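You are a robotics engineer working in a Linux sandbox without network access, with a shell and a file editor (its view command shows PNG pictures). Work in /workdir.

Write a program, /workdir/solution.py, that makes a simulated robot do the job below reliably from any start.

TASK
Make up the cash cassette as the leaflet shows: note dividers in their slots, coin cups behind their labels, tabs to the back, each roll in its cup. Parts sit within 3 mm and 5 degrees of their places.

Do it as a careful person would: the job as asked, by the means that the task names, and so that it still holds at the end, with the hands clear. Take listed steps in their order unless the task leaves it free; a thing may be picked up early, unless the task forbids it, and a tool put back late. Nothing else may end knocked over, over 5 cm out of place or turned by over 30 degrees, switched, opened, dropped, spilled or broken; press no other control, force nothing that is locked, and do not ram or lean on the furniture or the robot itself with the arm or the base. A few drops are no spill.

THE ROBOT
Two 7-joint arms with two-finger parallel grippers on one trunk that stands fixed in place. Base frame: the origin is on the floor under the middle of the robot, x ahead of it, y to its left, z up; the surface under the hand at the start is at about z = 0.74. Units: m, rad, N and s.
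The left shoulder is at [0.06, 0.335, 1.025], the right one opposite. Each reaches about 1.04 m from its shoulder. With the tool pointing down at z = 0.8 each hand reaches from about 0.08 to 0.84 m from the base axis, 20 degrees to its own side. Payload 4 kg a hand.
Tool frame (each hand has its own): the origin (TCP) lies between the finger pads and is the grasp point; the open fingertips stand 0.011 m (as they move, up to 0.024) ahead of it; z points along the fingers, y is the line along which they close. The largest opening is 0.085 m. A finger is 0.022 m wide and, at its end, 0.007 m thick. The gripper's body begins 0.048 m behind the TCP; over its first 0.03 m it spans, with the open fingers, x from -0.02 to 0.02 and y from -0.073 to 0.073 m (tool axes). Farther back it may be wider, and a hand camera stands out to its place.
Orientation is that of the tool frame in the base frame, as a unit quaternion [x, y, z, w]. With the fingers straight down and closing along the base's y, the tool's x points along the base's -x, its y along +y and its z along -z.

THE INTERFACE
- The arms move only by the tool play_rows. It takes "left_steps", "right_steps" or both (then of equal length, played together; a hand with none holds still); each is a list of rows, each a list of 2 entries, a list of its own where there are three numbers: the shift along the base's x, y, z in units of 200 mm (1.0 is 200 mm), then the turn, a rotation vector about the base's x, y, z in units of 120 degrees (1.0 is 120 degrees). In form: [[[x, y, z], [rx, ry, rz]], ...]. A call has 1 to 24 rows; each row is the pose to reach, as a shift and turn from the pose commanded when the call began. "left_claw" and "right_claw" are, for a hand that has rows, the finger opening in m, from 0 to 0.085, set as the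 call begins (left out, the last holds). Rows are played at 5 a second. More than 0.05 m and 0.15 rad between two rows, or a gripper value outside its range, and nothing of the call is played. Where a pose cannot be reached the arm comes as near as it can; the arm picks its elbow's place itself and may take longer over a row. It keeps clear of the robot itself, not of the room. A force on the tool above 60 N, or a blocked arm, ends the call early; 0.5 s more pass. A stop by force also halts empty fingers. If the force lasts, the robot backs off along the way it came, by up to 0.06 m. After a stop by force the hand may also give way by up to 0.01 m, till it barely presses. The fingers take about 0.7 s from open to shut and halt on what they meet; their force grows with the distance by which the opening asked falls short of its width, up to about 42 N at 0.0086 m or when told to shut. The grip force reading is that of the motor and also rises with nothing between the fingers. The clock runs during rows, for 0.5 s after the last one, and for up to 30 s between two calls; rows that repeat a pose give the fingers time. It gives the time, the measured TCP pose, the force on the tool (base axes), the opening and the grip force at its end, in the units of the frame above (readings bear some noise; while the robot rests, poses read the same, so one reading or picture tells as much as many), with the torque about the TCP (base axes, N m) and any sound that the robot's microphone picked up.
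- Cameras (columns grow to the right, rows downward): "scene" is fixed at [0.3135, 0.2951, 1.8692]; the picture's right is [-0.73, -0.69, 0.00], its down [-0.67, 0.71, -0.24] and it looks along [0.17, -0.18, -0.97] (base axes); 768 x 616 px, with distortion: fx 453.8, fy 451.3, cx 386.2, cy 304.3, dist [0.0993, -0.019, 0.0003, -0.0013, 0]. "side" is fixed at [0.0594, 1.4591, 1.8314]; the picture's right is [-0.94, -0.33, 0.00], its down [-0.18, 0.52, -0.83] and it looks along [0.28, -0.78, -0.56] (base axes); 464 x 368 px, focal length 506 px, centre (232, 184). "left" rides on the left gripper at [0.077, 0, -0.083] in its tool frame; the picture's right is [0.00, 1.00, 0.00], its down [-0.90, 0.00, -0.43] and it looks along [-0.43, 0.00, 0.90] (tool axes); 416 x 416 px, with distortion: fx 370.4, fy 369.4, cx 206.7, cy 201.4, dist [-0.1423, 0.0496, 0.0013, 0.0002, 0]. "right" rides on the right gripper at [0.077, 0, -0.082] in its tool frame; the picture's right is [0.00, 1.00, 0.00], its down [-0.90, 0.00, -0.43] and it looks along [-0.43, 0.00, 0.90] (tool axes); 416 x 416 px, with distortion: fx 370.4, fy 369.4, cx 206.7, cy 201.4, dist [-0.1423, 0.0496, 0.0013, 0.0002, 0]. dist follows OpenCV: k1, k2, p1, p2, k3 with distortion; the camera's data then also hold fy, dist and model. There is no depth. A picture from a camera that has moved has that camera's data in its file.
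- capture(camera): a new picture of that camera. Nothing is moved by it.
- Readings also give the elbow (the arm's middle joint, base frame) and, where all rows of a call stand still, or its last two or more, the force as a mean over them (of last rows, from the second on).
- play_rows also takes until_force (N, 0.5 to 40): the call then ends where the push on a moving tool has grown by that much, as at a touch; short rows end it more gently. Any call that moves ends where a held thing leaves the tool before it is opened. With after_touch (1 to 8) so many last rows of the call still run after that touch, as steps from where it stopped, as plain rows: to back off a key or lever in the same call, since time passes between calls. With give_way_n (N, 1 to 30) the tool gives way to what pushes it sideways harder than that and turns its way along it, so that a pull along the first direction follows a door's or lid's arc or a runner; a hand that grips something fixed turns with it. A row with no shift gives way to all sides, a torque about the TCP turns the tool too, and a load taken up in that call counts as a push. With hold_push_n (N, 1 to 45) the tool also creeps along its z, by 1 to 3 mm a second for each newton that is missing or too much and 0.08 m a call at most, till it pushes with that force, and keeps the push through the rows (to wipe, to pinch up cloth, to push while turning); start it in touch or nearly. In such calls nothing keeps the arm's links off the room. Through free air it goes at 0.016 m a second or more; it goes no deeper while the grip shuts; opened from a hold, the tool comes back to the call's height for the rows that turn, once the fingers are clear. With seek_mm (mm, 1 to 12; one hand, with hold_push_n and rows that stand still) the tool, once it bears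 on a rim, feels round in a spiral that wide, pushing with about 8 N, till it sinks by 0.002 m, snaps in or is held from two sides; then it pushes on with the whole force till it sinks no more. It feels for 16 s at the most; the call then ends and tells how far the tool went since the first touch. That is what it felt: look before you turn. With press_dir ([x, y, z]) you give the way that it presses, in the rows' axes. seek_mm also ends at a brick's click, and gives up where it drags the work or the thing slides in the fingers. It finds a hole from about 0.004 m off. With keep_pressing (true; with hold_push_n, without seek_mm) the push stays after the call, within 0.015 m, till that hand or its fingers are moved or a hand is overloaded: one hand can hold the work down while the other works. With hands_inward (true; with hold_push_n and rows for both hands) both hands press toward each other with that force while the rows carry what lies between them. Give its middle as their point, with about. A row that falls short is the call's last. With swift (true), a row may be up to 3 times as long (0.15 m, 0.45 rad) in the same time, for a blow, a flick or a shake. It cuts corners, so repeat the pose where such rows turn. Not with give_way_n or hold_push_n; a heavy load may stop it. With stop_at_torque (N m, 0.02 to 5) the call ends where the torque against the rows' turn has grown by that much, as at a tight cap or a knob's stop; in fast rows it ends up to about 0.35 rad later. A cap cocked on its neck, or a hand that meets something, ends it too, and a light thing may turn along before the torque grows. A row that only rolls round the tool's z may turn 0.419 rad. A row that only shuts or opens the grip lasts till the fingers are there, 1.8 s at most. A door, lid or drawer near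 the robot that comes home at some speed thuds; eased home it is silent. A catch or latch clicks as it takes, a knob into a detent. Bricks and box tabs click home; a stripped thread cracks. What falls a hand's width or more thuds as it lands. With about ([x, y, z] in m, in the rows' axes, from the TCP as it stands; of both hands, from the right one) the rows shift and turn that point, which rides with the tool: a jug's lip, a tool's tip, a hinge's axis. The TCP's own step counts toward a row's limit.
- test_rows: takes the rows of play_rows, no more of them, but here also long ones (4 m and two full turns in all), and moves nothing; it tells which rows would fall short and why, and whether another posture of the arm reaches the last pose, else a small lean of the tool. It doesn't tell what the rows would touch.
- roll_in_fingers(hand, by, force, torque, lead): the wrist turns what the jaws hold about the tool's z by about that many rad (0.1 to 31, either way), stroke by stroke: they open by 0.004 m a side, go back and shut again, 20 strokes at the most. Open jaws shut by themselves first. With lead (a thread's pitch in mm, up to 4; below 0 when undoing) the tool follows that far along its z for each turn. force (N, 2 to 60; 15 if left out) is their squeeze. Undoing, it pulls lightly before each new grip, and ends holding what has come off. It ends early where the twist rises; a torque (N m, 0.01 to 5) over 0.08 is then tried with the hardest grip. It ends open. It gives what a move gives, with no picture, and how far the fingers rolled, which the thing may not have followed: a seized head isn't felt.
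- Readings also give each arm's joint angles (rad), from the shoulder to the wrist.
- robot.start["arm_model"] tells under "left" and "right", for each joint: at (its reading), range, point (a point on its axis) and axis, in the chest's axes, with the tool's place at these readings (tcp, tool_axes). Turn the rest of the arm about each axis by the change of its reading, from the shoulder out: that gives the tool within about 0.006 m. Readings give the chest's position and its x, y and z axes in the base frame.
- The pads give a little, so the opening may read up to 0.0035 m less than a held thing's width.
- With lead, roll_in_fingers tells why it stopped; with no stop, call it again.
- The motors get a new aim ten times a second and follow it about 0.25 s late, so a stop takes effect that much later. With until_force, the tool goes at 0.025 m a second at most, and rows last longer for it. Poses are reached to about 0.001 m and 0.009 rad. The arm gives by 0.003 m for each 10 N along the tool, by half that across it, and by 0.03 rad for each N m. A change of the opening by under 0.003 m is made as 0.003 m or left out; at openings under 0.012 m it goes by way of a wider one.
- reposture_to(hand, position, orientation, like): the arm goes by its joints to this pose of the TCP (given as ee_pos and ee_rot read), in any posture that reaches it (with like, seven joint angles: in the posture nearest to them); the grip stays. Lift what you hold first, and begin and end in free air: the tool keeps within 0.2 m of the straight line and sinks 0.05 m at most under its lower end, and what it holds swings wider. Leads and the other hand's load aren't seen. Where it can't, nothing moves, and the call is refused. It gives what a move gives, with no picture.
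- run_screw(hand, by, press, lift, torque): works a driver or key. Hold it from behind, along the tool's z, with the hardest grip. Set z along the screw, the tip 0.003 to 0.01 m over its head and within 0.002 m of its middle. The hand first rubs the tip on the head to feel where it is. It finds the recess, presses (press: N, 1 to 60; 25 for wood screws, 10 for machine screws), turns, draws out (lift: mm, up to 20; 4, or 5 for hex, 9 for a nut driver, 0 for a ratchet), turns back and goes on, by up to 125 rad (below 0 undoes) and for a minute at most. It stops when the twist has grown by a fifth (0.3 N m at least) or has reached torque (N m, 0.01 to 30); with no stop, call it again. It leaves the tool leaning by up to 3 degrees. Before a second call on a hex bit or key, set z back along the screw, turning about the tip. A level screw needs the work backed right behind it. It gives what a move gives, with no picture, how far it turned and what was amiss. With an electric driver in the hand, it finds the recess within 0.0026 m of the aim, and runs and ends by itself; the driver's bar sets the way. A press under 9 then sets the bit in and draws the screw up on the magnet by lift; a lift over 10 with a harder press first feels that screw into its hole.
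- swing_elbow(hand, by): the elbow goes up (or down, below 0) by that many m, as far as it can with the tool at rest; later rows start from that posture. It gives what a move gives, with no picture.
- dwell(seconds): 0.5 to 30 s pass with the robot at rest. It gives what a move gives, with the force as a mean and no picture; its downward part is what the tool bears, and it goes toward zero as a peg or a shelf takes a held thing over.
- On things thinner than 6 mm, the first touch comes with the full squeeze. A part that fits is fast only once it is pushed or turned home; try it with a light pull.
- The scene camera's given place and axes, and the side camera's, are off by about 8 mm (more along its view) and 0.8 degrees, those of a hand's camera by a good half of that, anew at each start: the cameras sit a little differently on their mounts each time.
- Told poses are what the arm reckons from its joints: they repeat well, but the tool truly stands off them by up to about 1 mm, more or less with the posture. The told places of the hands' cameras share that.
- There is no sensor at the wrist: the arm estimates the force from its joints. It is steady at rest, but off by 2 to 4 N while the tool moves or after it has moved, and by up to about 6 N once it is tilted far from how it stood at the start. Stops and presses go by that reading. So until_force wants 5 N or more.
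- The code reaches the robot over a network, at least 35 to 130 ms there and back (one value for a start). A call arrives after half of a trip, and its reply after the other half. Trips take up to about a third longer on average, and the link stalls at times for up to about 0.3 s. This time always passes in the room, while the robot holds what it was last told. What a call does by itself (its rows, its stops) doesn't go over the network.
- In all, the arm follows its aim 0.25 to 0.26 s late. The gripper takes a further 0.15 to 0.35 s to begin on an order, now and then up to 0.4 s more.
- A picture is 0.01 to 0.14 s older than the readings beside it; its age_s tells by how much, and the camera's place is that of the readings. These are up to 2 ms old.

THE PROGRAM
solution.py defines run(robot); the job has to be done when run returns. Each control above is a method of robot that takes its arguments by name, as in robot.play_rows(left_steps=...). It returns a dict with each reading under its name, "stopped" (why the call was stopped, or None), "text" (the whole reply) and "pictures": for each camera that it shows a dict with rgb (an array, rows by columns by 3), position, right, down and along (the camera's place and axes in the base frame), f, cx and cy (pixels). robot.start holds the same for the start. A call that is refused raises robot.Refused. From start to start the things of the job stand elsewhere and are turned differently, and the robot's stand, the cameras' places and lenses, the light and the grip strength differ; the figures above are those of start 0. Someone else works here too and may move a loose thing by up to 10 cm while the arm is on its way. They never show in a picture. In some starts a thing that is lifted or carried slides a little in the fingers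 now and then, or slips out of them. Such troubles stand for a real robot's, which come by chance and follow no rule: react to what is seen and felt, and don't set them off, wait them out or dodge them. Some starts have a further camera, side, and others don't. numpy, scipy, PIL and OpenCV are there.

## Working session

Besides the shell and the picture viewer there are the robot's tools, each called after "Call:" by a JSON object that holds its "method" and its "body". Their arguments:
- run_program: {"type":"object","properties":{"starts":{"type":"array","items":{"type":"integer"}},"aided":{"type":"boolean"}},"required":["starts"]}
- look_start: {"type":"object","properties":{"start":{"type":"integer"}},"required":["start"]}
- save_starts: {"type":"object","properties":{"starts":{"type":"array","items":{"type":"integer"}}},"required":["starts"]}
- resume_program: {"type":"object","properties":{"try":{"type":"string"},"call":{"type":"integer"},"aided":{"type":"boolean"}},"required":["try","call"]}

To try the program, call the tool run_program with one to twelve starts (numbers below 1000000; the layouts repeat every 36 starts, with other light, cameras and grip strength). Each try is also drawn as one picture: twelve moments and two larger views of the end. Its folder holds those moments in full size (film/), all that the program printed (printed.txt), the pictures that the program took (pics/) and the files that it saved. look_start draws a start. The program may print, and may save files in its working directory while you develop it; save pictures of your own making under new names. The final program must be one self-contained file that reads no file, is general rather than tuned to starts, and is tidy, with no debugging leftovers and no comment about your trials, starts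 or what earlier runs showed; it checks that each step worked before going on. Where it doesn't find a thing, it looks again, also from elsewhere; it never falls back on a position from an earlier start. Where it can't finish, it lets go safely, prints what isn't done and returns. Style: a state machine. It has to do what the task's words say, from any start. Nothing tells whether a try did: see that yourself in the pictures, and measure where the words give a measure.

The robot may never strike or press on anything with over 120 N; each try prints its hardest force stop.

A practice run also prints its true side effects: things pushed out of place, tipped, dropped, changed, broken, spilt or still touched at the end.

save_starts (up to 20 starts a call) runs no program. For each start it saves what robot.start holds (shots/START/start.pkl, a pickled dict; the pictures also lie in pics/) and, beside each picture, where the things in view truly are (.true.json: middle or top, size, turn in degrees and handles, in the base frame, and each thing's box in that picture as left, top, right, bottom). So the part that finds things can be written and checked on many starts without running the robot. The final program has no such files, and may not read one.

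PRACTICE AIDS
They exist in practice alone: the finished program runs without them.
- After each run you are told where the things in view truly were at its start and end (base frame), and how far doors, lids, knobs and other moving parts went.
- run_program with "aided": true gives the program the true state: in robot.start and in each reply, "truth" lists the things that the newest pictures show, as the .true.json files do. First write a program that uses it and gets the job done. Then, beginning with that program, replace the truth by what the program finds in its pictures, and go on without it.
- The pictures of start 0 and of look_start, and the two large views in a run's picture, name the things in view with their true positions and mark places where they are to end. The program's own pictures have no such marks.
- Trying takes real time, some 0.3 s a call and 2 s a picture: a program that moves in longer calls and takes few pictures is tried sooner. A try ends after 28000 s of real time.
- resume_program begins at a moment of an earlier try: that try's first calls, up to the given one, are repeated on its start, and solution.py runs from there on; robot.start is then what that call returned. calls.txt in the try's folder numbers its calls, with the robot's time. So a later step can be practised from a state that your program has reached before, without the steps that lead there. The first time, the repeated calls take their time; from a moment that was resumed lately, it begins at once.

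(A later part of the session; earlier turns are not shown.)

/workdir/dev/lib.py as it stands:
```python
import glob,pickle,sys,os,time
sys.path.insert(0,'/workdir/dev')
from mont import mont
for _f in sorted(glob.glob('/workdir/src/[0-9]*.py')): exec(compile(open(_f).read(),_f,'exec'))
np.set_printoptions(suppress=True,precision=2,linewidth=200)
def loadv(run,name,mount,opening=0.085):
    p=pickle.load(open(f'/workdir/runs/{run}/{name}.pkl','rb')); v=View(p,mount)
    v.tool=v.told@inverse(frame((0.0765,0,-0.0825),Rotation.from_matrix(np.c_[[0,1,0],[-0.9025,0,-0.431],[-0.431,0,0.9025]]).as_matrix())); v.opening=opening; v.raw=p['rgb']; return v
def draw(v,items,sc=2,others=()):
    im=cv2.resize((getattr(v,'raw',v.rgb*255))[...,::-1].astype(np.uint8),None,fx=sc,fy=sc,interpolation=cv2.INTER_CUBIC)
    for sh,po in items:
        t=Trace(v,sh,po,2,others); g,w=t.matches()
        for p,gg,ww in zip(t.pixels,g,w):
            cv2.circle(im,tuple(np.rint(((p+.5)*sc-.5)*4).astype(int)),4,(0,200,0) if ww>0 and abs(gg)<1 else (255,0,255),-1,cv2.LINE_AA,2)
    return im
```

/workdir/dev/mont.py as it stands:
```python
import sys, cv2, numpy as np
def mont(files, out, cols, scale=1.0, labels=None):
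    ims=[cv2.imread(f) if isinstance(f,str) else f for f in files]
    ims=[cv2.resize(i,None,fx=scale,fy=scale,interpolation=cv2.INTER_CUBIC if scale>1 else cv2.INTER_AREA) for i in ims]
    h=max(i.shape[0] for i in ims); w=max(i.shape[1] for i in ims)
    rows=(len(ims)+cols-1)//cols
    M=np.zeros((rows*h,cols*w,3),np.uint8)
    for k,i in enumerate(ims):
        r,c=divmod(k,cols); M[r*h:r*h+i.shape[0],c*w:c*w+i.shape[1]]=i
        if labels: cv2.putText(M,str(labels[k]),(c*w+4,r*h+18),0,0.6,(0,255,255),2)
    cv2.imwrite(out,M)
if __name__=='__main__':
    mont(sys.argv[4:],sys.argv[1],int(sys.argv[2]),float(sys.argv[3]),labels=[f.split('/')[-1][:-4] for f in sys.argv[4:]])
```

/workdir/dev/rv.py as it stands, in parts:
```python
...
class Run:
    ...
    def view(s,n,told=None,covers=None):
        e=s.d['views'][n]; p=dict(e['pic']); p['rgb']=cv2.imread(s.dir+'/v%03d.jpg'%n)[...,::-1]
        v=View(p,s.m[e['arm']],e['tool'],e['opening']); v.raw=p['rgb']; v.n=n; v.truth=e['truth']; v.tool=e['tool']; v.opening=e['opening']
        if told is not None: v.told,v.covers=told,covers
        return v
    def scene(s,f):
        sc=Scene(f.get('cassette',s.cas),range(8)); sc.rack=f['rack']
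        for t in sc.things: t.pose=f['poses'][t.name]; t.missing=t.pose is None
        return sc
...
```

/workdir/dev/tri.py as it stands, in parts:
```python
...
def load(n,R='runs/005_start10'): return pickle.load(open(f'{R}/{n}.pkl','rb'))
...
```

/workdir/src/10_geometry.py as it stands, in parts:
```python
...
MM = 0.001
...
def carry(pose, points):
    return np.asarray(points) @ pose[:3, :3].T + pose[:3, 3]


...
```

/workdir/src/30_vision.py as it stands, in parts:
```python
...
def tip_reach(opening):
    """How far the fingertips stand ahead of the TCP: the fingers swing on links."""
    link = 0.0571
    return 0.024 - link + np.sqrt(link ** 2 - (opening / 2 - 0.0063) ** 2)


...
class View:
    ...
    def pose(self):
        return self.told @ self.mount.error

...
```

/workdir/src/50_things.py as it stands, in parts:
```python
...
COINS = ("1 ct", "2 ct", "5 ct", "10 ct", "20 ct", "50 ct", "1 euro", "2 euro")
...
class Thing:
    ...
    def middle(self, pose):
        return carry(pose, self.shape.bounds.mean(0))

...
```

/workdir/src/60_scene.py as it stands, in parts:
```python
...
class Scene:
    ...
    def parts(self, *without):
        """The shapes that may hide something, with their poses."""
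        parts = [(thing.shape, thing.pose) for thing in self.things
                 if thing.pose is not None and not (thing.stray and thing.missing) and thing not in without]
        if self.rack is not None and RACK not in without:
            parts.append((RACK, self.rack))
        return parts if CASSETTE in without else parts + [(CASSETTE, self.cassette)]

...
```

Call:
{"method": "run_program", "body": {"starts": [1,2,4,7,9,13,15,17,18,20,21,22], "aided": true}}

```text
start 1: the program ran to its end; ended at 1605 s after 686 calls; force stops 0; side effects: none; picture: runs/010_start1/film.png
truly, at the start (base frame, m): note divider middle [0.853, -0.315, 0.769], turned -82.0 degrees; note divider middle [0.885, -0.31, 0.769], turned -82.0 degrees; note divider middle [0.917, -0.306, 0.769], turned -82.0 degrees; one cent cup middle [0.738, 0.31, 0.767], turned -88.0 degrees; two cent cup middle [0.599, 0.491, 0.767], turned -80.0 degrees; five cent cup middle [0.598, 0.407, 0.767], turned -79.0 degrees; ten cent cup middle [0.559, 0.219, 0.767], turned -92.0 degrees; twenty cent cup middle [0.841, 0.371, 0.767], turned -86.0 degrees; fifty cent cup middle [0.748, 0.446, 0.767], turned -74.0 degrees; one euro cup middle [0.567, 0.295, 0.767], turned -84.0 degrees; two euro cup middle [0.758, 0.226, 0.767], turned -93.0 degrees; one cent roll middle [0.575, -0.345, 0.758], turned -87.0 degrees; two cent roll middle [0.689, -0.387, 0.76], turned -87.0 degrees; five cent roll middle [0.681, -0.238, 0.761], turned -87.0 degrees; ten cent roll middle [0.572, -0.294, 0.76], turned -87.0 degrees; twenty cent roll middle [0.687, -0.338, 0.761], turned -87.0 degrees
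truly, at the end (base frame, m): note divider middle [0.747, -0.088, 0.771], turned -180.0 degrees; note divider middle [0.747, 0.001, 0.771], turned 0.0 degrees; note divider middle [0.747, 0.088, 0.771], turned -180.0 degrees; one cent cup middle [0.608, 0.154, 0.774], turned -90.0 degrees; two cent cup middle [0.608, 0.11, 0.774], turned -90.0 degrees; five cent cup middle [0.608, 0.066, 0.774], turned -90.0 degrees; ten cent cup middle [0.607, 0.022, 0.774], turned -90.0 degrees; twenty cent cup middle [0.608, -0.022, 0.774], turned -90.0 degrees; fifty cent cup middle [0.608, -0.066, 0.774], turned -90.0 degrees; one euro cup middle [0.608, -0.11, 0.774], turned -90.0 degrees; two euro cup middle [0.608, -0.154, 0.774], turned -90.0 degrees; one cent roll middle [0.608, 0.155, 0.759], turned -89.0 degrees; two cent roll middle [0.609, 0.111, 0.761], turned -90.0 degrees; five cent roll middle [0.608, 0.066, 0.762], turned -90.0 degrees; ten cent roll middle [0.606, 0.02, 0.761], turned -90.0 degrees; twenty cent roll middle [0.608, -0.022, 0.762], turned -89.0 degrees
The cassette is made up.
t1604 rightD:pdH; leftD:dH; 1ctcup:d; 2ctcup:gd; 10ctcup:dgg.; 50ctcup:d; 1ctroll:d

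start 2: the program ran to its end; ended at 2697 s after 979 calls; force stops 0; side effects: none; picture: runs/010_start2/film.png
truly, at the start (base frame, m): note divider middle [0.651, -0.406, 0.769], turned -98.0 degrees; note divider middle [0.683, -0.41, 0.769], turned -98.0 degrees; note divider middle [0.715, -0.414, 0.769], turned -98.0 degrees; one cent cup middle [0.602, 0.246, 0.767], turned -92.0 degrees; two cent cup middle [0.437, 0.403, 0.767], turned -76.0 degrees; five cent cup middle [0.409, 0.325, 0.767], turned 92.0 degrees; ten cent cup middle [0.452, 0.175, 0.767], turned -91.0 degrees; twenty cent cup middle [0.58, 0.321, 0.767], turned -79.0 degrees; fifty cent cup middle [0.642, 0.429, 0.767], turned -89.0 degrees; one euro cup middle [0.422, 0.235, 0.767], turned -85.0 degrees; two euro cup middle [0.591, 0.174, 0.767], turned -89.0 degrees; one cent roll middle [0.426, -0.394, 0.758], turned -87.0 degrees; two cent roll middle [0.541, -0.435, 0.76], turned -87.0 degrees; five cent roll middle [0.532, -0.286, 0.761], turned -87.0 degrees; ten cent roll middle [0.423, -0.342, 0.76], turned -87.0 degrees; twenty cent roll middle [0.538, -0.386, 0.761], turned -87.0 degrees
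truly, at the end (base frame, m): note divider middle [0.597, -0.05, 0.771], turned -180.0 degrees; note divider middle [0.597, -0.137, 0.771], turned -180.0 degrees; note divider middle [0.596, 0.039, 0.771], turned -180.0 degrees; one cent cup middle [0.457, 0.104, 0.774], turned -90.0 degrees; two cent cup middle [0.458, 0.06, 0.774], turned -90.0 degrees; five cent cup middle [0.458, 0.016, 0.774], turned -90.0 degrees; ten cent cup middle [0.458, -0.028, 0.774], turned -90.0 degrees; twenty cent cup middle [0.459, -0.072, 0.774], turned -90.0 degrees; fifty cent cup middle [0.459, -0.116, 0.774], turned -90.0 degrees; one euro cup middle [0.458, -0.16, 0.774], turned -90.0 degrees; two euro cup middle [0.458, -0.204, 0.774], turned -90.0 degrees; one cent roll middle [0.459, 0.104, 0.759], turned -90.0 degrees; two cent roll middle [0.457, 0.059, 0.761], turned -90.0 degrees; five cent roll middle [0.457, 0.017, 0.762], turned -90.0 degrees; ten cent roll middle [0.458, -0.027, 0.761], turned -90.0 degrees; twenty cent roll middle [0.459, -0.071, 0.762], turned -89.0 degrees
The cassette is made up.
t2697 rightD:dgN; middleD:FNH; leftD:F; 5ctcup:..; 10ctcup:d; 20ctcup:d; 50ctcup:d.; 1eurocup:d.; 2ctroll:cN.; 5ctroll:c.; 10ctroll:dcN; 2euroroll:c.

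start 4: the program ran to its end; ended at 317 s after 143 calls; force stops 0; side effects: none; picture: runs/010_start4/film.png
truly, at the start (base frame, m): note divider middle [0.725, -0.199, 0.769], turned -76.0 degrees; note divider middle [0.756, -0.191, 0.769], turned -76.0 degrees; note divider middle [0.787, -0.183, 0.769], turned -76.0 degrees; one cent cup middle [0.617, 0.399, 0.767], turned -89.0 degrees; two cent cup middle [0.498, 0.569, 0.767], turned -88.0 degrees; five cent cup middle [0.475, 0.478, 0.767], turned -70.0 degrees; ten cent cup middle [0.461, 0.331, 0.767], turned -86.0 degrees; twenty cent cup middle [0.719, 0.468, 0.767], turned -76.0 degrees; fifty cent cup middle [0.687, 0.548, 0.767], turned -84.0 degrees; one euro cup middle [0.477, 0.395, 0.767], turned -85.0 degrees; two euro cup middle [0.655, 0.326, 0.767], turned -88.0 degrees; one cent roll middle [0.477, -0.238, 0.758], turned -89.0 degrees; two cent roll middle [0.59, -0.284, 0.76], turned -89.0 degrees; five cent roll middle [0.587, -0.135, 0.761], turned -89.0 degrees; ten cent roll middle [0.476, -0.187, 0.76], turned -89.0 degrees; twenty cent roll middle [0.589, -0.235, 0.761], turned -89.0 degrees
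truly, at the end (base frame, m): note divider middle [0.646, 0.013, 0.771], turned -180.0 degrees; note divider middle [0.646, 0.101, 0.771], turned 0.0 degrees; note divider middle [0.786, -0.183, 0.769], turned -76.0 degrees; one cent cup middle [0.617, 0.399, 0.767], turned -89.0 degrees; two cent cup middle [0.498, 0.569, 0.767], turned -88.0 degrees; five cent cup middle [0.475, 0.478, 0.767], turned -70.0 degrees; ten cent cup middle [0.461, 0.331, 0.767], turned -86.0 degrees; twenty cent cup middle [0.719, 0.468, 0.767], turned -76.0 degrees; fifty cent cup middle [0.687, 0.548, 0.767], turned -84.0 degrees; one euro cup middle [0.477, 0.395, 0.767], turned -85.0 degrees; two euro cup middle [0.655, 0.326, 0.767], turned -88.0 degrees; one cent roll middle [0.477, -0.238, 0.758], turned -89.0 degrees; two cent roll middle [0.59, -0.284, 0.76], turned -89.0 degrees; five cent roll middle [0.587, -0.135, 0.761], turned -89.0 degrees; ten cent roll middle [0.476, -0.187, 0.76], turned -89.0 degrees; twenty cent roll middle [0.589, -0.235, 0.761], turned -89.0 degrees
Not done: left note divider, 1 ct cup, 2 ct cup, 5 ct cup, 10 ct cup, 20 ct cup, 50 ct cup, 1 euro cup, 2 euro cup, 1 ct roll, 2 ct roll, 5 ct roll, 10 ct roll, 20 ct roll, 50 ct roll, 1 euro roll, 2 euro roll
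t317 middleD:dNNNN; leftD:PNNNNNNNNNN

start 7: the program ran to its end; ended at 1393 s after 646 calls; force stops 0; side effects: none; picture: runs/010_start7/film.png
truly, at the start (base frame, m): note divider middle [0.76, -0.315, 0.769], turned -114.0 degrees; note divider middle [0.789, -0.329, 0.769], turned -114.0 degrees; note divider middle [0.818, -0.342, 0.769], turned -114.0 degrees; one cent cup middle [0.63, 0.302, 0.767], turned -87.0 degrees; two cent cup middle [0.466, 0.464, 0.767], turned -93.0 degrees; five cent cup middle [0.458, 0.377, 0.767], turned -72.0 degrees; ten cent cup middle [0.486, 0.226, 0.767], turned -98.0 degrees; twenty cent cup middle [0.672, 0.372, 0.767], turned -77.0 degrees; fifty cent cup middle [0.657, 0.477, 0.767], turned -108.0 degrees; one euro cup middle [0.489, 0.299, 0.767], turned -96.0 degrees; two euro cup middle [0.685, 0.236, 0.767], turned -91.0 degrees; one cent roll middle [0.463, -0.348, 0.758], turned -88.0 degrees; two cent roll middle [0.576, -0.394, 0.76], turned -88.0 degrees; five cent roll middle [0.572, -0.244, 0.761], turned -88.0 degrees; ten cent roll middle [0.462, -0.297, 0.76], turned -88.0 degrees; twenty cent roll middle [0.575, -0.344, 0.761], turned -88.0 degrees
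truly, at the end (base frame, m): note divider middle [0.646, -0.088, 0.771], turned -180.0 degrees; note divider middle [0.647, 0.001, 0.771], turned -180.0 degrees; note divider middle [0.646, 0.088, 0.771], turned -180.0 degrees; one cent cup middle [0.509, 0.154, 0.774], turned -90.0 degrees; two cent cup middle [0.508, 0.11, 0.774], turned -90.0 degrees; five cent cup middle [0.508, 0.066, 0.774], turned -90.0 degrees; ten cent cup middle [0.508, 0.023, 0.774], turned -90.0 degrees; twenty cent cup middle [0.508, -0.022, 0.774], turned -90.0 degrees; fifty cent cup middle [0.508, -0.066, 0.774], turned -90.0 degrees; one euro cup middle [0.508, -0.109, 0.774], turned -90.0 degrees; two euro cup middle [0.508, -0.154, 0.774], turned -90.0 degrees; one cent roll middle [0.508, 0.154, 0.759], turned -90.0 degrees; two cent roll middle [0.508, 0.111, 0.761], turned -91.0 degrees; five cent roll middle [0.508, 0.065, 0.762], turned -91.0 degrees; ten cent roll middle [0.507, 0.022, 0.761], turned -92.0 degrees; twenty cent roll middle [0.507, -0.023, 0.762], turned -90.0 degrees
The cassette is made up.
t1393 middleD:dgggH; leftD:dH; 2ctcup:d; 10ctcup:g; 2eurocup:d; 1euroroll:d

start 9: the program ran to its end; ended at 1711 s after 730 calls; force stops 0; side effects: none; picture: runs/010_start9/film.png
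truly, at the start (base frame, m): note divider middle [0.782, -0.26, 0.769], turned -85.0 degrees; note divider middle [0.814, -0.257, 0.769], turned -85.0 degrees; note divider middle [0.846, -0.254, 0.769], turned -85.0 degrees; one cent cup middle [0.761, 0.397, 0.767], turned -95.0 degrees; two cent cup middle [0.579, 0.551, 0.767], turned -99.0 degrees; five cent cup middle [0.584, 0.473, 0.767], turned -81.0 degrees; ten cent cup middle [0.574, 0.342, 0.767], turned -92.0 degrees; twenty cent cup middle [0.758, 0.471, 0.767], turned -88.0 degrees; fifty cent cup middle [0.774, 0.557, 0.767], turned -58.0 degrees; one euro cup middle [0.586, 0.403, 0.767], turned -87.0 degrees; two euro cup middle [0.767, 0.329, 0.767], turned -93.0 degrees; one cent roll middle [0.564, -0.233, 0.758], turned -96.0 degrees; two cent roll middle [0.671, -0.292, 0.76], turned -96.0 degrees; five cent roll middle [0.685, -0.143, 0.761], turned -96.0 degrees; ten cent roll middle [0.569, -0.182, 0.76], turned -96.0 degrees; twenty cent roll middle [0.676, -0.243, 0.761], turned -96.0 degrees
truly, at the end (base frame, m): note divider middle [0.746, 0.012, 0.771], turned -180.0 degrees; note divider middle [0.746, 0.1, 0.771], turned 0.0 degrees; note divider middle [0.746, 0.188, 0.771], turned 0.0 degrees; one cent cup middle [0.608, 0.254, 0.774], turned -90.0 degrees; two cent cup middle [0.608, 0.21, 0.774], turned -90.0 degrees; five cent cup middle [0.608, 0.166, 0.774], turned -90.0 degrees; ten cent cup middle [0.609, 0.122, 0.774], turned -90.0 degrees; twenty cent cup middle [0.608, 0.078, 0.774], turned -90.0 degrees; fifty cent cup middle [0.608, 0.034, 0.774], turned -90.0 degrees; one euro cup middle [0.608, -0.01, 0.774], turned -90.0 degrees; two euro cup middle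 [0.608, -0.054, 0.774], turned -90.0 degrees; one cent roll middle [0.608, 0.254, 0.759], turned 90.0 degrees; two cent roll middle [0.609, 0.209, 0.761], turned -89.0 degrees; five cent roll middle [0.609, 0.167, 0.762], turned -90.0 degrees; ten cent roll middle [0.608, 0.124, 0.761], turned -89.0 degrees; twenty cent roll middle [0.609, 0.078, 0.762], turned -90.0 degrees
The cassette is made up.
t1711 rightD:PNd.; middleD:pdH; leftD:dH; 1ctcup:d; 20ctcup:d; 1eurocup:d; 2eurocup:d; 1ctroll:dN; 2ctroll:c.; 5ctroll:d; 10ctroll:c.; 20ctroll:dc.; 50ctroll:d; 2euroroll:d

start 13: the program ran to its end; ended at 1271 s after 616 calls; force stops 0; side effects: none; picture: runs/010_start13/film.png
truly, at the start (base frame, m): note divider middle [0.785, -0.287, 0.769], turned -113.0 degrees; note divider middle [0.814, -0.3, 0.769], turned -113.0 degrees; note divider middle [0.844, -0.312, 0.769], turned -113.0 degrees; one cent cup middle [0.683, 0.308, 0.767], turned -87.0 degrees; two cent cup middle [0.519, 0.435, 0.767], turned -90.0 degrees; five cent cup middle [0.542, 0.363, 0.767], turned -89.0 degrees; ten cent cup middle [0.547, 0.236, 0.767], turned -85.0 degrees; twenty cent cup middle [0.68, 0.372, 0.767], turned -87.0 degrees; fifty cent cup middle [0.667, 0.452, 0.767], turned -106.0 degrees; one euro cup middle [0.527, 0.301, 0.767], turned -91.0 degrees; two euro cup middle [0.739, 0.231, 0.767], turned -88.0 degrees; one cent roll middle [0.526, -0.332, 0.758], turned -88.0 degrees; two cent roll middle [0.64, -0.377, 0.76], turned -88.0 degrees; five cent roll middle [0.635, -0.228, 0.761], turned -88.0 degrees; ten cent roll middle [0.525, -0.281, 0.76], turned -88.0 degrees; twenty cent roll middle [0.638, -0.328, 0.761], turned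 -88.0 degrees
truly, at the end (base frame, m): note divider middle [0.696, -0.087, 0.771], turned 180.0 degrees; note divider middle [0.697, 0.0, 0.771], turned 0.0 degrees; note divider middle [0.696, 0.088, 0.771], turned -180.0 degrees; one cent cup middle [0.558, 0.154, 0.774], turned -90.0 degrees; two cent cup middle [0.558, 0.11, 0.774], turned -90.0 degrees; five cent cup middle [0.558, 0.066, 0.774], turned -90.0 degrees; ten cent cup middle [0.558, 0.022, 0.774], turned -90.0 degrees; twenty cent cup middle [0.558, -0.022, 0.774], turned -90.0 degrees; fifty cent cup middle [0.558, -0.066, 0.774], turned -90.0 degrees; one euro cup middle [0.558, -0.11, 0.774], turned -90.0 degrees; two euro cup middle [0.559, -0.154, 0.774], turned -90.0 degrees; one cent roll middle [0.559, 0.154, 0.759], turned -90.0 degrees; two cent roll middle [0.557, 0.111, 0.761], turned -90.0 degrees; five cent roll middle [0.557, 0.067, 0.762], turned -90.0 degrees; ten cent roll middle [0.558, 0.021, 0.761], turned -89.0 degrees; twenty cent roll middle [0.558, -0.021, 0.762], turned -89.0 degrees
The cassette is made up.
t1271 rightD:c.; middleD:dH; leftD:c.; 1ctcup:g; 20ctcup:dH; 5ctroll:d; 2euroroll:d

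start 15: the program ran to its end; ended at 2632 s after 592 calls; force stops 0; side effects: none; picture: runs/010_start15/film.png
truly, at the start (base frame, m): note divider middle [0.712, -0.312, 0.769], turned -91.0 degrees; note divider middle [0.744, -0.313, 0.769], turned -91.0 degrees; note divider middle [0.776, -0.314, 0.769], turned -91.0 degrees; one cent cup middle [0.63, 0.307, 0.767], turned -97.0 degrees; two cent cup middle [0.467, 0.45, 0.767], turned -70.0 degrees; five cent cup middle [0.469, 0.367, 0.767], turned -86.0 degrees; ten cent cup middle [0.501, 0.228, 0.767], turned -90.0 degrees; twenty cent cup middle [0.63, 0.372, 0.767], turned -87.0 degrees; fifty cent cup middle [0.61, 0.45, 0.767], turned -67.0 degrees; one euro cup middle [0.467, 0.294, 0.767], turned -84.0 degrees; two euro cup middle [0.668, 0.235, 0.767], turned -98.0 degrees; one cent roll middle [0.467, -0.38, 0.758], turned -98.0 degrees; two cent roll middle [0.571, -0.444, 0.76], turned -98.0 degrees; five cent roll middle [0.592, -0.296, 0.761], turned -98.0 degrees; ten cent roll middle [0.474, -0.329, 0.76], turned -98.0 degrees; twenty cent roll middle [0.578, -0.395, 0.761], turned -98.0 degrees
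truly, at the end (base frame, m): note divider middle [0.646, -0.088, 0.771], turned -180.0 degrees; note divider middle [0.647, 0.0, 0.771], turned 180.0 degrees; note divider middle [0.647, 0.088, 0.771], turned 0.0 degrees; one cent cup middle [0.508, 0.154, 0.774], turned -90.0 degrees; two cent cup middle [0.493, 0.39, 0.76], turned 100.0 degrees; five cent cup middle [0.47, 0.357, 0.767], turned -88.0 degrees; ten cent cup middle [0.501, 0.228, 0.767], turned -90.0 degrees; twenty cent cup middle [0.63, 0.372, 0.767], turned -87.0 degrees; fifty cent cup middle [0.61, 0.45, 0.767], turned -67.0 degrees; one euro cup middle [0.467, 0.294, 0.767], turned -84.0 degrees; two euro cup middle [0.668, 0.235, 0.767], turned -98.0 degrees; one cent roll middle [0.467, -0.38, 0.758], turned -98.0 degrees; two cent roll middle [0.571, -0.444, 0.76], turned -98.0 degrees; five cent roll middle [0.592, -0.296, 0.761], turned -98.0 degrees; ten cent roll middle [0.474, -0.329, 0.76], turned -98.0 degrees; twenty cent roll middle [0.578, -0.395, 0.761], turned -98.0 degrees
Not done: 2 ct cup, 5 ct cup, 10 ct cup, 20 ct cup, 50 ct cup, 1 euro cup, 2 euro cup, 1 ct roll, 2 ct roll, 5 ct roll, 10 ct roll, 20 ct roll, 50 ct roll, 1 euro roll, 2 euro roll
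t2632 rightD:d.; middleD:dHb; leftD:pdH; 2ctcup:d..

start 17: the program ran to its end; ended at 554 s after 245 calls; force stops 0; side effects: none; picture: runs/010_start17/film.png
truly, at the start (base frame, m): note divider middle [0.81, -0.292, 0.769], turned -115.0 degrees; note divider middle [0.839, -0.306, 0.769], turned -115.0 degrees; note divider middle [0.868, -0.319, 0.769], turned -115.0 degrees; one cent cup middle [0.718, 0.293, 0.767], turned -91.0 degrees; two cent cup middle [0.559, 0.463, 0.767], turned -106.0 degrees; five cent cup middle [0.589, 0.386, 0.767], turned -88.0 degrees; ten cent cup middle [0.56, 0.233, 0.767], turned -98.0 degrees; twenty cent cup middle [0.802, 0.358, 0.767], turned -90.0 degrees; fifty cent cup middle [0.708, 0.487, 0.767], turned -66.0 degrees; one euro cup middle [0.579, 0.306, 0.767], turned -89.0 degrees; two euro cup middle [0.744, 0.231, 0.767], turned -89.0 degrees; one cent roll middle [0.563, -0.375, 0.758], turned -85.0 degrees; two cent roll middle [0.678, -0.413, 0.76], turned -85.0 degrees; five cent roll middle [0.665, -0.264, 0.761], turned -85.0 degrees; ten cent roll middle [0.558, -0.324, 0.76], turned -85.0 degrees; twenty cent roll middle [0.674, -0.364, 0.761], turned -85.0 degrees
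truly, at the end (base frame, m): note divider middle [0.746, -0.088, 0.771], turned 0.0 degrees; note divider middle [0.747, 0.001, 0.771], turned -180.0 degrees; note divider middle [0.875, -0.319, 0.769], turned -112.0 degrees; one cent cup middle [0.718, 0.293, 0.767], turned -91.0 degrees; two cent cup middle [0.559, 0.463, 0.767], turned -106.0 degrees; five cent cup middle [0.589, 0.386, 0.767], turned -88.0 degrees; ten cent cup middle [0.56, 0.233, 0.767], turned -98.0 degrees; twenty cent cup middle [0.802, 0.358, 0.767], turned -90.0 degrees; fifty cent cup middle [0.708, 0.487, 0.767], turned -66.0 degrees; one euro cup middle [0.579, 0.306, 0.767], turned -89.0 degrees; two euro cup middle [0.744, 0.231, 0.767], turned -89.0 degrees; one cent roll middle [0.563, -0.375, 0.758], turned -85.0 degrees; two cent roll middle [0.679, -0.413, 0.76], turned -85.0 degrees; five cent roll middle [0.666, -0.264, 0.761], turned -85.0 degrees; ten cent roll middle [0.558, -0.324, 0.76], turned -85.0 degrees; twenty cent roll middle [0.674, -0.364, 0.761], turned -85.0 degrees
Not done: left note divider, 1 ct cup, 2 ct cup, 5 ct cup, 10 ct cup, 20 ct cup, 50 ct cup, 1 euro cup, 2 euro cup, 1 ct roll, 2 ct roll, 5 ct roll, 10 ct roll, 20 ct roll, 50 ct roll, 1 euro roll, 2 euro roll
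t554 rightD:dHb; middleD:dNgHddH; leftD:PNNNNNNNNNN

start 18: the program ran to its end; ended at 400 s after 157 calls; force stops 0; side effects: none; picture: runs/010_start18/film.png
truly, at the start (base frame, m): note divider middle [0.737, -0.188, 0.769], turned -116.0 degrees; note divider middle [0.766, -0.202, 0.769], turned -116.0 degrees; note divider middle [0.795, -0.216, 0.769], turned -116.0 degrees; one cent cup middle [0.626, 0.409, 0.767], turned -88.0 degrees; two cent cup middle [0.484, 0.551, 0.767], turned -74.0 degrees; five cent cup middle [0.483, 0.477, 0.767], turned -90.0 degrees; ten cent cup middle [0.458, 0.33, 0.767], turned -96.0 degrees; twenty cent cup middle [0.643, 0.476, 0.767], turned -82.0 degrees; fifty cent cup middle [0.684, 0.582, 0.767], turned -56.0 degrees; one euro cup middle [0.468, 0.418, 0.767], turned -92.0 degrees; two euro cup middle [0.688, 0.338, 0.767], turned -78.0 degrees; one cent roll middle [0.473, -0.26, 0.758], turned -84.0 degrees; two cent roll middle [0.59, -0.296, 0.76], turned -84.0 degrees; five cent roll middle [0.575, -0.148, 0.761], turned -84.0 degrees; ten cent roll middle [0.468, -0.208, 0.76], turned -84.0 degrees; twenty cent roll middle [0.585, -0.247, 0.761], turned -84.0 degrees
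truly, at the end (base frame, m): note divider middle [0.708, -0.174, 0.751], turned -116.0 degrees; note divider middle [0.647, 0.1, 0.771], turned 180.0 degrees; note divider middle [0.646, 0.188, 0.771], turned 180.0 degrees; one cent cup middle [0.626, 0.409, 0.767], turned -88.0 degrees; two cent cup middle [0.484, 0.551, 0.767], turned -74.0 degrees; five cent cup middle [0.483, 0.477, 0.767], turned -90.0 degrees; ten cent cup middle [0.458, 0.33, 0.767], turned -96.0 degrees; twenty cent cup middle [0.643, 0.476, 0.767], turned -82.0 degrees; fifty cent cup middle [0.684, 0.582, 0.767], turned -56.0 degrees; one euro cup middle [0.468, 0.418, 0.767], turned -92.0 degrees; two euro cup middle [0.688, 0.338, 0.767], turned -78.0 degrees; one cent roll middle [0.473, -0.26, 0.758], turned -84.0 degrees; two cent roll middle [0.59, -0.296, 0.76], turned -84.0 degrees; five cent roll middle [0.575, -0.148, 0.761], turned -84.0 degrees; ten cent roll middle [0.468, -0.208, 0.76], turned -84.0 degrees; twenty cent roll middle [0.585, -0.247, 0.761], turned -84.0 degrees
Not done: right note divider, 1 ct cup, 2 ct cup, 5 ct cup, 10 ct cup, 20 ct cup, 50 ct cup, 1 euro cup, 2 euro cup, 1 ct roll, 2 ct roll, 5 ct roll, 10 ct roll, 20 ct roll, 50 ct roll, 1 euro roll, 2 euro roll
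t400 rightD:dNNNNNNNNN

start 20: the program ran to its end; ended at 1486 s after 655 calls; force stops 0; side effects: none; picture: runs/010_start20/film.png
truly, at the start (base frame, m): note divider middle [0.756, -0.272, 0.769], turned -76.0 degrees; note divider middle [0.787, -0.264, 0.769], turned -76.0 degrees; note divider middle [0.818, -0.256, 0.769], turned -76.0 degrees; one cent cup middle [0.701, 0.357, 0.767], turned -92.0 degrees; two cent cup middle [0.475, 0.538, 0.767], turned -106.0 degrees; five cent cup middle [0.491, 0.439, 0.767], turned -99.0 degrees; ten cent cup middle [0.493, 0.281, 0.767], turned -90.0 degrees; twenty cent cup middle [0.645, 0.421, 0.767], turned -89.0 degrees; fifty cent cup middle [0.677, 0.506, 0.767], turned -96.0 degrees; one euro cup middle [0.562, 0.355, 0.767], turned -90.0 degrees; two euro cup middle [0.629, 0.284, 0.767], turned -97.0 degrees; one cent roll middle [0.475, -0.3, 0.758], turned -94.0 degrees; two cent roll middle [0.583, -0.357, 0.76], turned -94.0 degrees; five cent roll middle [0.594, -0.208, 0.761], turned -94.0 degrees; ten cent roll middle [0.479, -0.249, 0.76], turned -94.0 degrees; twenty cent roll middle [0.587, -0.307, 0.761], turned -94.0 degrees
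truly, at the end (base frame, m): note divider middle [0.646, -0.038, 0.771], turned -180.0 degrees; note divider middle [0.647, 0.05, 0.771], turned 0.0 degrees; note divider middle [0.647, 0.138, 0.771], turned 0.0 degrees; one cent cup middle [0.508, 0.204, 0.774], turned -90.0 degrees; two cent cup middle [0.508, 0.16, 0.774], turned -90.0 degrees; five cent cup middle [0.508, 0.116, 0.774], turned -90.0 degrees; ten cent cup middle [0.509, 0.072, 0.774], turned -90.0 degrees; twenty cent cup middle [0.508, 0.028, 0.774], turned -90.0 degrees; fifty cent cup middle [0.509, -0.016, 0.774], turned -90.0 degrees; one euro cup middle [0.509, -0.06, 0.774], turned -90.0 degrees; two euro cup middle [0.509, -0.104, 0.774], turned -90.0 degrees; one cent roll middle [0.509, 0.204, 0.759], turned -89.0 degrees; two cent roll middle [0.508, 0.158, 0.761], turned -90.0 degrees; five cent roll middle [0.508, 0.116, 0.762], turned -89.0 degrees; ten cent roll middle [0.504, 0.071, 0.761], turned -91.0 degrees; twenty cent roll middle [0.508, 0.029, 0.762], turned -88.0 degrees
The cassette is made up.
t1486 rightD:d; middleD:pdgg; 2ctcup:d.; 5ctcup:d; 10ctcup:g; 2eurocup:d; 5ctroll:d; 10ctroll:d.; 50ctroll:d; 1euroroll:d; 2euroroll:c.

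start 21: the program ran to its end; ended at 2111 s after 771 calls; force stops 0; side effects: none; picture: runs/010_start21/film.png
truly, at the start (base frame, m): note divider middle [0.69, -0.427, 0.769], turned -68.0 degrees; note divider middle [0.72, -0.415, 0.769], turned -68.0 degrees; note divider middle [0.749, -0.403, 0.769], turned -68.0 degrees; one cent cup middle [0.666, 0.244, 0.767], turned -93.0 degrees; two cent cup middle [0.488, 0.433, 0.767], turned -122.0 degrees; five cent cup middle [0.479, 0.341, 0.767], turned 92.0 degrees; ten cent cup middle [0.454, 0.181, 0.767], turned -96.0 degrees; twenty cent cup middle [0.646, 0.324, 0.767], turned -88.0 degrees; fifty cent cup middle [0.655, 0.436, 0.767], turned -97.0 degrees; one euro cup middle [0.463, 0.282, 0.767], turned -90.0 degrees; two euro cup middle [0.644, 0.177, 0.767], turned -89.0 degrees; one cent roll middle [0.462, -0.415, 0.758], turned -85.0 degrees; two cent roll middle [0.578, -0.453, 0.76], turned -85.0 degrees; five cent roll middle [0.564, -0.304, 0.761], turned -85.0 degrees; ten cent roll middle [0.457, -0.363, 0.76], turned -85.0 degrees; twenty cent roll middle [0.573, -0.403, 0.761], turned -85.0 degrees
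truly, at the end (base frame, m): note divider middle [0.646, -0.138, 0.771], turned 180.0 degrees; note divider middle [0.647, -0.05, 0.771], turned 0.0 degrees; note divider middle [0.646, 0.039, 0.771], turned 0.0 degrees; one cent cup middle [0.508, 0.104, 0.774], turned -90.0 degrees; two cent cup middle [0.509, 0.06, 0.774], turned -90.0 degrees; five cent cup middle [0.509, 0.016, 0.774], turned -90.0 degrees; ten cent cup middle [0.508, -0.028, 0.774], turned -90.0 degrees; twenty cent cup middle [0.509, -0.072, 0.774], turned -90.0 degrees; fifty cent cup middle [0.508, -0.116, 0.774], turned -90.0 degrees; one euro cup middle [0.468, 0.031, 0.804], turned -107.0 degrees; two euro cup middle [0.644, 0.177, 0.767], turned -89.0 degrees; one cent roll middle [0.462, -0.415, 0.758], turned -85.0 degrees; two cent roll middle [0.578, -0.453, 0.76], turned -85.0 degrees; five cent roll middle [0.564, -0.304, 0.761], turned -85.0 degrees; ten cent roll middle [0.457, -0.363, 0.76], turned -85.0 degrees; twenty cent roll middle [0.573, -0.403, 0.761], turned -85.0 degrees
Not done: 1 euro cup, 2 euro cup, 1 ct roll, 2 ct roll, 5 ct roll, 10 ct roll, 20 ct roll, 50 ct roll, 1 euro roll, 2 euro roll
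t2111 rightD:dH; middleD:dHc; leftD:d; 20ctcup:d; 1eurocup:d..

start 22: the program ran to its end; ended at 1627 s after 718 calls; force stops 0; side effects: none; picture: runs/010_start22/film.png
truly, at the start (base frame, m): note divider middle [0.883, -0.264, 0.769], turned -90.0 degrees; note divider middle [0.915, -0.264, 0.769], turned -90.0 degrees; note divider middle [0.947, -0.264, 0.769], turned -90.0 degrees; one cent cup middle [0.768, 0.351, 0.767], turned -96.0 degrees; two cent cup middle [0.557, 0.511, 0.767], turned -96.0 degrees; five cent cup middle [0.596, 0.436, 0.767], turned -84.0 degrees; ten cent cup middle [0.571, 0.282, 0.767], turned -103.0 degrees; twenty cent cup middle [0.794, 0.421, 0.767], turned -89.0 degrees; fifty cent cup middle [0.689, 0.535, 0.767], turned -118.0 degrees; one euro cup middle [0.578, 0.371, 0.767], turned -89.0 degrees; two euro cup middle [0.719, 0.282, 0.767], turned -97.0 degrees; one cent roll middle [0.577, -0.327, 0.758], turned -82.0 degrees; two cent roll middle [0.694, -0.36, 0.76], turned -82.0 degrees; five cent roll middle [0.675, -0.212, 0.761], turned -82.0 degrees; ten cent roll middle [0.57, -0.276, 0.76], turned -82.0 degrees; twenty cent roll middle [0.688, -0.311, 0.761], turned -82.0 degrees
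truly, at the end (base frame, m): note divider middle [0.747, -0.038, 0.771], turned -180.0 degrees; note divider middle [0.746, 0.05, 0.771], turned 0.0 degrees; note divider middle [0.746, 0.138, 0.771], turned 0.0 degrees; one cent cup middle [0.608, 0.204, 0.774], turned -90.0 degrees; two cent cup middle [0.608, 0.161, 0.774], turned -90.0 degrees; five cent cup middle [0.609, 0.116, 0.774], turned -90.0 degrees; ten cent cup middle [0.608, 0.072, 0.774], turned -90.0 degrees; twenty cent cup middle [0.607, 0.028, 0.774], turned -90.0 degrees; fifty cent cup middle [0.609, -0.016, 0.774], turned -90.0 degrees; one euro cup middle [0.608, -0.06, 0.774], turned -90.0 degrees; two euro cup middle [0.608, -0.104, 0.774], turned -90.0 degrees; one cent roll middle [0.608, 0.204, 0.759], turned -90.0 degrees; two cent roll middle [0.608, 0.16, 0.761], turned -88.0 degrees; five cent roll middle [0.608, 0.116, 0.762], turned -90.0 degrees; ten cent roll middle [0.607, 0.071, 0.761], turned -90.0 degrees; twenty cent roll middle [0.607, 0.029, 0.762], turned -90.0 degrees
The cassette is made up.
t1627 rightD:pdH; middleD:dH; leftD:dH; 1ctcup:dggH; 5ctcup:d.; 5ctroll:dc.; 50ctroll:d; 1euroroll:d
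```

```bash
cd /workdir/dev && cat > fs.py <<'E'
from rv import *
NM=dict(zip(COINS,['one cent','two cent','five cent','ten cent','twenty cent','fifty cent','one euro','two euro']))
class FA(Arm):
    def __init__(s,n): s.name=n; s.side=1 if n=='left' else -1
A={n:FA(n) for n in('left','right')}
def gs(p):
    if not p: return 'NONE'
    g=p.grasp; return 'c%.1f %s w%.0f tip%s z%s'%(p.cost,p.arm.name[0],g.width/MM,np.rint(carry(g.pose,(0,0,tip_reach(g.width)))/MM).astype(int),np.round(g.pose[:3,2],1))+(' => '+gs(p.relay) if p.relay else '')
def case(R,n,when='before'):
    d=[d for d in R.d['drops'] if d['views'][0]==n][0]; e=d[when]
    sc=Scene(e['cassette'],range(8)); sc.middle=e['middle']; sc.rack=sc.rack_home=e['rack']; sc.mat=e['mat']
    for x in sc.things: x.pose=e['poses'][x.name]; x.missing,x.stray,x.seated=e['flags'][x.name]
    sc.racked={x:p for x,p in sc.racked.items() if x.name in e['racked']}
    return sc,[t for t in sc.things if t.name==d['name']][0],[R.view(n) for n in d['views']]
def truth(t,V):
    n='note divider' if isinstance(t,Divider) else NM[t.name.rsplit(' ',1)[0]]+' '+t.name.rsplit(' ',1)[1]
    return [x for x in V[-1].truth or [] if x['name']==n]
def err(t,V,pose):
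    return min([np.linalg.norm(t.middle(pose)-x['centre'])/MM for x in truth(t,V)] or [-1])
if __name__=='__main__':
    ims=[];L=[]
    for a in sys.argv[4:]:
        s,n,ks=(a+':012').split(':')[:3]; R=Run(sys.argv[1]+'_start'+s); sc,t,V=case(R,int(n),'after')
        for k in ks: ims.append(draw(V[int(k)],[] if t.missing else [(t.shape,t.pose)],1,sc.parts(t))); L.append(a)
    mont(ims,'/workdir/view/a.png',int(sys.argv[2]),float(sys.argv[3]),L)
E
cd ..; for s in 15 21 18 4; do grep -m2 -E "survey.*(2 ct cup|1 euro cup) MISS|survey.*divider stray" <(if [ $s = 15 -o $s = 21 ]; then grep MISS runs/010_start$s/log.txt; else cat runs/010_start$s/log.txt; fi); done; X='anchor|fit v|fingers|lower>|carry>A|check>CH|DROP|carry>SET|set_down|hunt>PLAN' W=125 dev/lg 010_start2 'RIGHT NOTE' '1 CT CUP' | uniq -f2 | head -50
```

```text
   survey v73 2 ct cup MISSING
   survey v76 2 ct cup MISSING
   survey v127 1 euro cup MISSING
   survey v130 1 euro cup MISSING
   survey v20 right note divider stray [ 131. -276.   11.] up[-0.  -0.9 -0.4] q0.81 err[-0.9  0.  -1.1]
   survey v39 right note divider stray [ 129. -275.   11.] up[ 0.  -0.9 -0.4] q0.80 err[-1.3 -0.5 -0.2]
   survey v28 middle note divider stray [ 174. -297.   29.] up[0.  0.2 1. ] q0.88 err[-1.9 -5.8  0. ]
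   survey v32 middle note divider stray [ 172. -289.   29.] up[-0.   0.1  1. ] q0.90 err[-3.4  2.8  0.3]
RIGHT NOTE DIVIDER try 1 #33 t87
 rack v17 False [682.7 -409.8 -97.8] ['err[-0. 0.5 -0.] yaw0 tilt0']
 plan>GRASP #35 r w3 tip[0 0 -4] z[0. 0. -1.] cost0.0
RIGHT NOTE DIVIDER try 2 #46 t114
 survey v19 right note divider stray [140. -358. 36.] up[0. 0.8 0.6] q0.79 err[1.5 -0.2 3.3]
 plan>GRASP #52 cpu7.8 r w46 tip[56 2 -1] z[-0.4 0.9 -0.3] => l w3 tip[0 0 0] z[0.4 0. -0.9] cost10.1
 #57 STOP  2 (right hand): LEFT THE TOOL
 grasp>CHOOSE #59 
RIGHT NOTE DIVIDER try 3 #59 t158
 survey v23 right note divider stray [148. -355. 29.] up[-0. -0. 1.] q0.96 err[-0.1 1. -0.3]
 plan>CHOOSE #65 cpu1.9 
MIDDLE NOTE DIVIDER try 1 #65 t166
 rack v26 True [682.7 -409.8 -97.8] ['err[6.7 -3.8 -0.] yaw1 tilt0']
 update v26 missing ['middle note divider', 'left note divider']
 rack v27 True [682.7 -409.8 -97.8] ['err[6.7 -3.8 -0.] yaw1 tilt0']
 update v27 missing ['middle note divider']
 rack v28 True [682.7 -409.8 -97.8] ['err[6.7 -3.8 -0.] yaw1 tilt0']
 update v28 missing ['middle note divider']
 rack v29 True [682.7 -409.8 -97.8] ['err[6.7 -3.8 -0.] yaw1 tilt0']
 update v29 missing ['middle note divider']
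 rack v30 True [682.7 -409.8 -97.8] ['err[6.7 -3.8 -0.] yaw1 tilt0']
 update v30 missing ['middle note divider']
 rack v31 True [682.7 -409.8 -97.8] ['err[6.7 -3.8 -0.] yaw1 tilt0']
 update v31 missing ['middle note divider']
 rack v32 True [682.7 -409.8 -97.8] ['err[6.7 -3.8 -0.] yaw1 tilt0']
 update v32 missing ['middle note divider']
 rack v33 True [682.7 -409.8 -97.8] ['err[6.7 -3.8 -0.] yaw1 tilt0']
 update v33 missing ['middle note divider']
 rack v34 True [682.7 -409.8 -97.8] ['err[6.7 -3.8 -0.] yaw1 tilt0']
 update v34 missing ['middle note divider']
 rack v35 True [682.7 -409.8 -97.8] ['err[6.7 -3.8 -0.] yaw1 tilt0']
 update v35 missing ['middle note divider']
 rack v36 True [682.7 -409.8 -97.8] ['err[6.7 -3.8 -0.] yaw1 tilt0']
 update v36 missing ['middle note divider']
 rack v37 True [682.7 -409.8 -97.8] ['err[6.7 -3.8 -0.] yaw1 tilt0']
 update v37 missing ['middle note divider']
 rack v38 True [682.7 -409.8 -97.8] ['err[6.7 -3.8 -0.] yaw1 tilt0']
 update v38 missing ['middle note divider']
 find>HUNT #91 cpu15.2 
 survey v39 middle note divider stray [121. -351. 19.] up[-0. -1. -0.] q1.00 err[-0.4 0.8 1.1]
 plan>CHOOSE #97 cpu1.2 
LEFT NOTE DIVIDER try 1 #97 t235
 rack v42 True [682.7 -409.8 -97.8] ['err[5.4 -5.1 -0.] yaw1 tilt5']
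 update v42 missing ['left note divider']
 rack v43 True [682.7 -409.8 -97.8] ['err[5.4 -5.1 -0.] yaw1 tilt5']
 update v43 missing ['left note divider']
 rack v44 True [682.7 -409.8 -97.8] ['err[5.4 -5.1 -0.] yaw1 tilt5']
 update v44 missing ['left note divider']
 rack v45 True [682.7 -409.8 -97.8] ['err[5.4 -5.1 -0.] yaw1 tilt5']
 update v45 missing ['left note divider']
```

```bash
cd /workdir; python3 dev/fs.py 010 4 1 15:73:01 21:127:01 18:20:0 4:28:0 2:19:0 2:23:0; for s in 4 17; do X='anchor|fit v|fingers|lower>|carry>A|check>CH|DROP|carry>SET|set_down|hunt>PLAN|try|plan>CH|rack v' W=125 dev/lg 010_start$s 'middle note divider stray' | head -24; done
```

```text
 survey v28 middle note divider stray [174. -297. 29.] up[0. 0.2 1.] q0.88 err[-1.9 -5.8 0.]
 plan>PULL_RACK #78 
 pull_rack>PLAN #78 
 survey v32 middle note divider stray [172. -289. 29.] up[-0. 0.1 1.] q0.90 err[-3.4 2.8 0.3]
 survey v35 middle note divider stray [172. -290. 28.] up[0. 0.1 1.] q0.89 err[-3.3 1.2 -0.5]
 survey v39 middle note divider stray [172. -290. 29.] up[-0. 0.1 1.] q0.90 err[-3.4 1.7 0.]
 survey v43 middle note divider stray [176. -291. 29.] up[-0. 0. 1.] q0.96 err[0.3 0.1 -0.1]
 plan>GRASP #106 r w3 tip[0 0 -1] z[0.3 0. -1.] cost1.8
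 return_rack>INSPECT #136 
 survey v60 right note divider seated q0.97 err[0.1 -0.1 -0.7]
 inspect>FINISH #142 cpu1.0 
 finish>DONE #143 
 survey v39 middle note divider stray [77. -304. 7.] up[-0. -1. 0.1] q1.00 err[-0.8 -0.5 -0.1]
 plan>PULL_RACK #119 
 pull_rack>PLAN #119 
 survey v43 middle note divider stray [77. -304. 8.] up[-0. -1. 0.1] q0.99 err[-0.6 -0.6 0.6]
 plan>GRASP #125 r w48 tip[56 0 0] z[0.2 1. -0.2] => l w3 tip[-30 0 -1] z[0.3 0. -1.] cost9.5
 #129 STOP  7 (right hand): force
 feel stop: off [0.5 -1.2 10.4] F [1. -0.8 3.6] w 58.5
 grasp>CHOOSE #132 
 survey v47 middle note divider stray [89. -305. 7.] up[-0. -1. 0.1] q1.00 err[-0.6 -0.2 0.4]
 plan>GRASP #138 cpu2.0 r w48 tip[40 4 0] z[-0.2 -1. 0.] => l w3 tip[-15 0 0] z[0.4 0. -0.9] cost8.0
 carry>HAND_OVER #146 F[-0.8 -1.6 -0.4] w47.9 TWISTED [-0.3 1.3 -1.3 1.2 0.4 1. 0.]
 hand_over>CARRY #157 cpu3.4 
 #159 STOP  15 (left hand): LEFT THE TOOL
 survey v55 middle note divider stray [72. -3. 9.] up[-0. 1. -0.] q0.98 err[-1.2 -0.8 0.9]
 plan>GRASP #167 cpu2.4 l w48 tip[56 4 0] z[-0.2 -1. 0.] => r w3 tip[0 0 -1] z[0.3 0. -1.] cost7.4
 #175 STOP  13 (left hand): LEFT THE TOOL
 survey v59 middle note divider stray [51. -7. 9.] up[0. 1. -0.] q0.99 err[-0.4 -0.9 0.9]
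 survey v62 middle note divider stray [50. -7. 9.] up[-0. 1. -0.] q1.00 err[-0.5 -0.8 1.1]
 plan>GRASP #189 cpu1.5 r w48 tip[20 -4 0] z[-0.2 1. 0.] => l w3 tip[-30 0 0] z[0.4 0. -0.9] cost7.5
 carry>HAND_OVER #197 F[-1.7 -0.2 -0.1] w47.9 TWISTED [-0.1 1.3 -1.5 1. 1. 1.3 1.8]
 hand_over>CARRY #209 cpu3.0 
 reposture left
 return_rack>INSPECT #238 
 survey v85 right note divider seated q0.94 err[-0.8 0.1 -0.]
```

View /workdir/view/a.png

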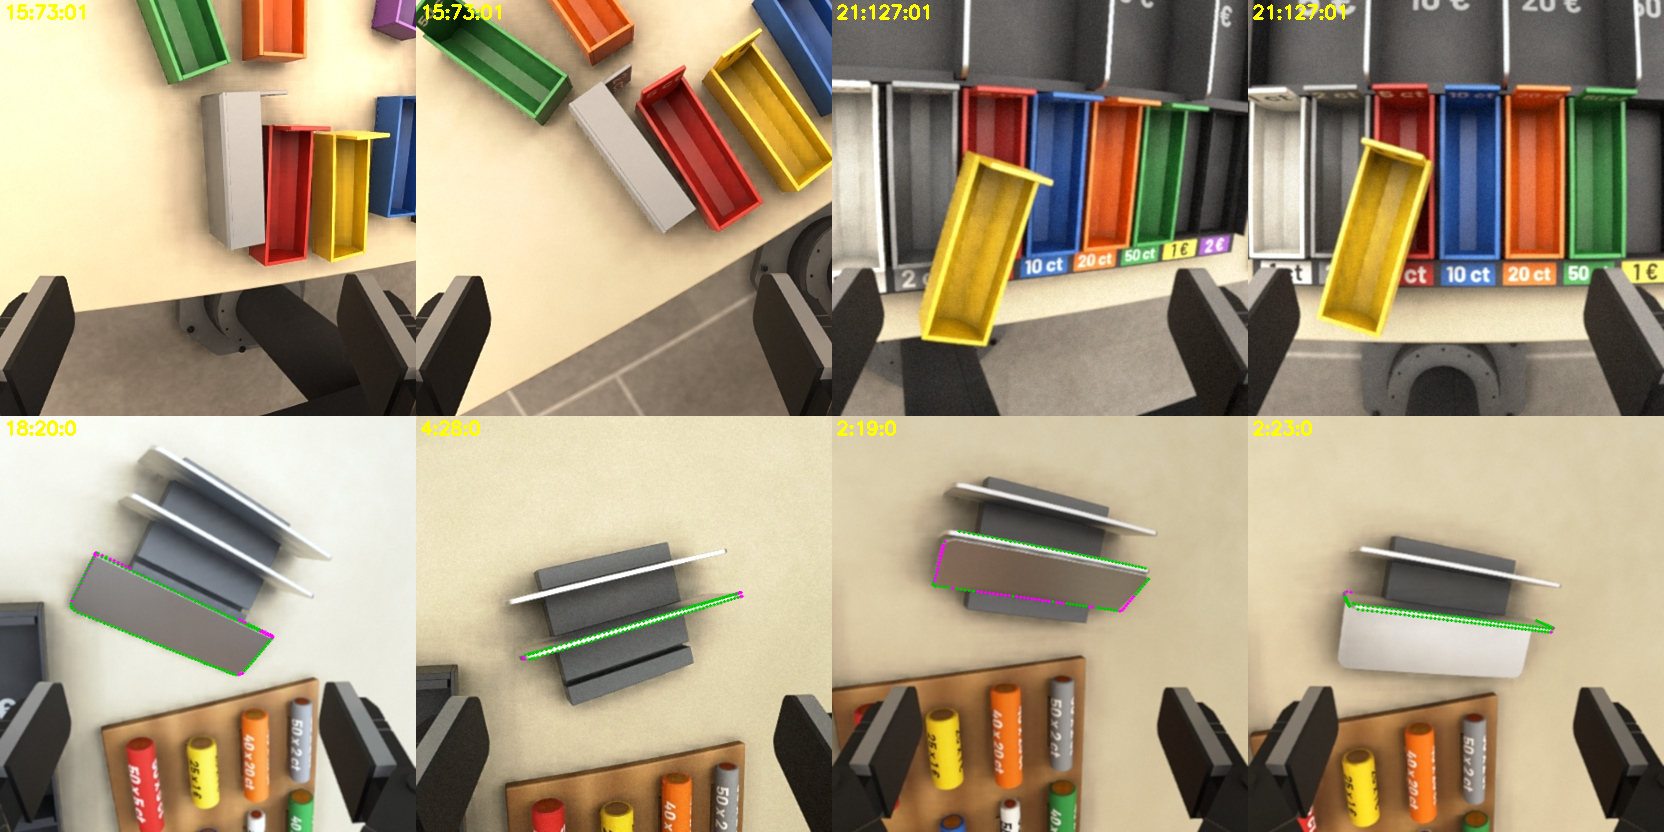

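```bash
cd /workdir; ls shots/4/pics | head -20; python3 - <<'E'
import json,glob,cv2,sys
sys.path.insert(0,'dev')
from mont import mont
names=set()
for f in glob.glob('shots/*/pics/*.true.json'):
    j=json.load(open(f)); j=j if isinstance(j,list) else j.get('things',j)
    names|={t['name'] for t in j}
print(names)
ims=[];S=[0,1,2,4,9,12,17,22]
for s in S:
    f=glob.glob('shots/%d/pics/*scene.png'%s)[0]; ims.append(cv2.imread(f))
mont(ims,'view/a.png',4,.58,S)
E
```

```text
000_left.json
000_left.png
000_left.true.json
000_right.json
000_right.png
000_right.true.json
000_scene.json
000_scene.png
000_scene.true.json
000_side.json
000_side.png
000_side.true.json
{'two euro cup', 'twenty cent roll', 'five cent cup', 'one cent cup', 'twenty cent cup', 'one cent roll', 'five cent roll', 'note divider', 'ten cent cup', 'two cent cup', 'one euro cup', 'fifty cent cup', 'two cent roll', 'ten cent roll'}
```

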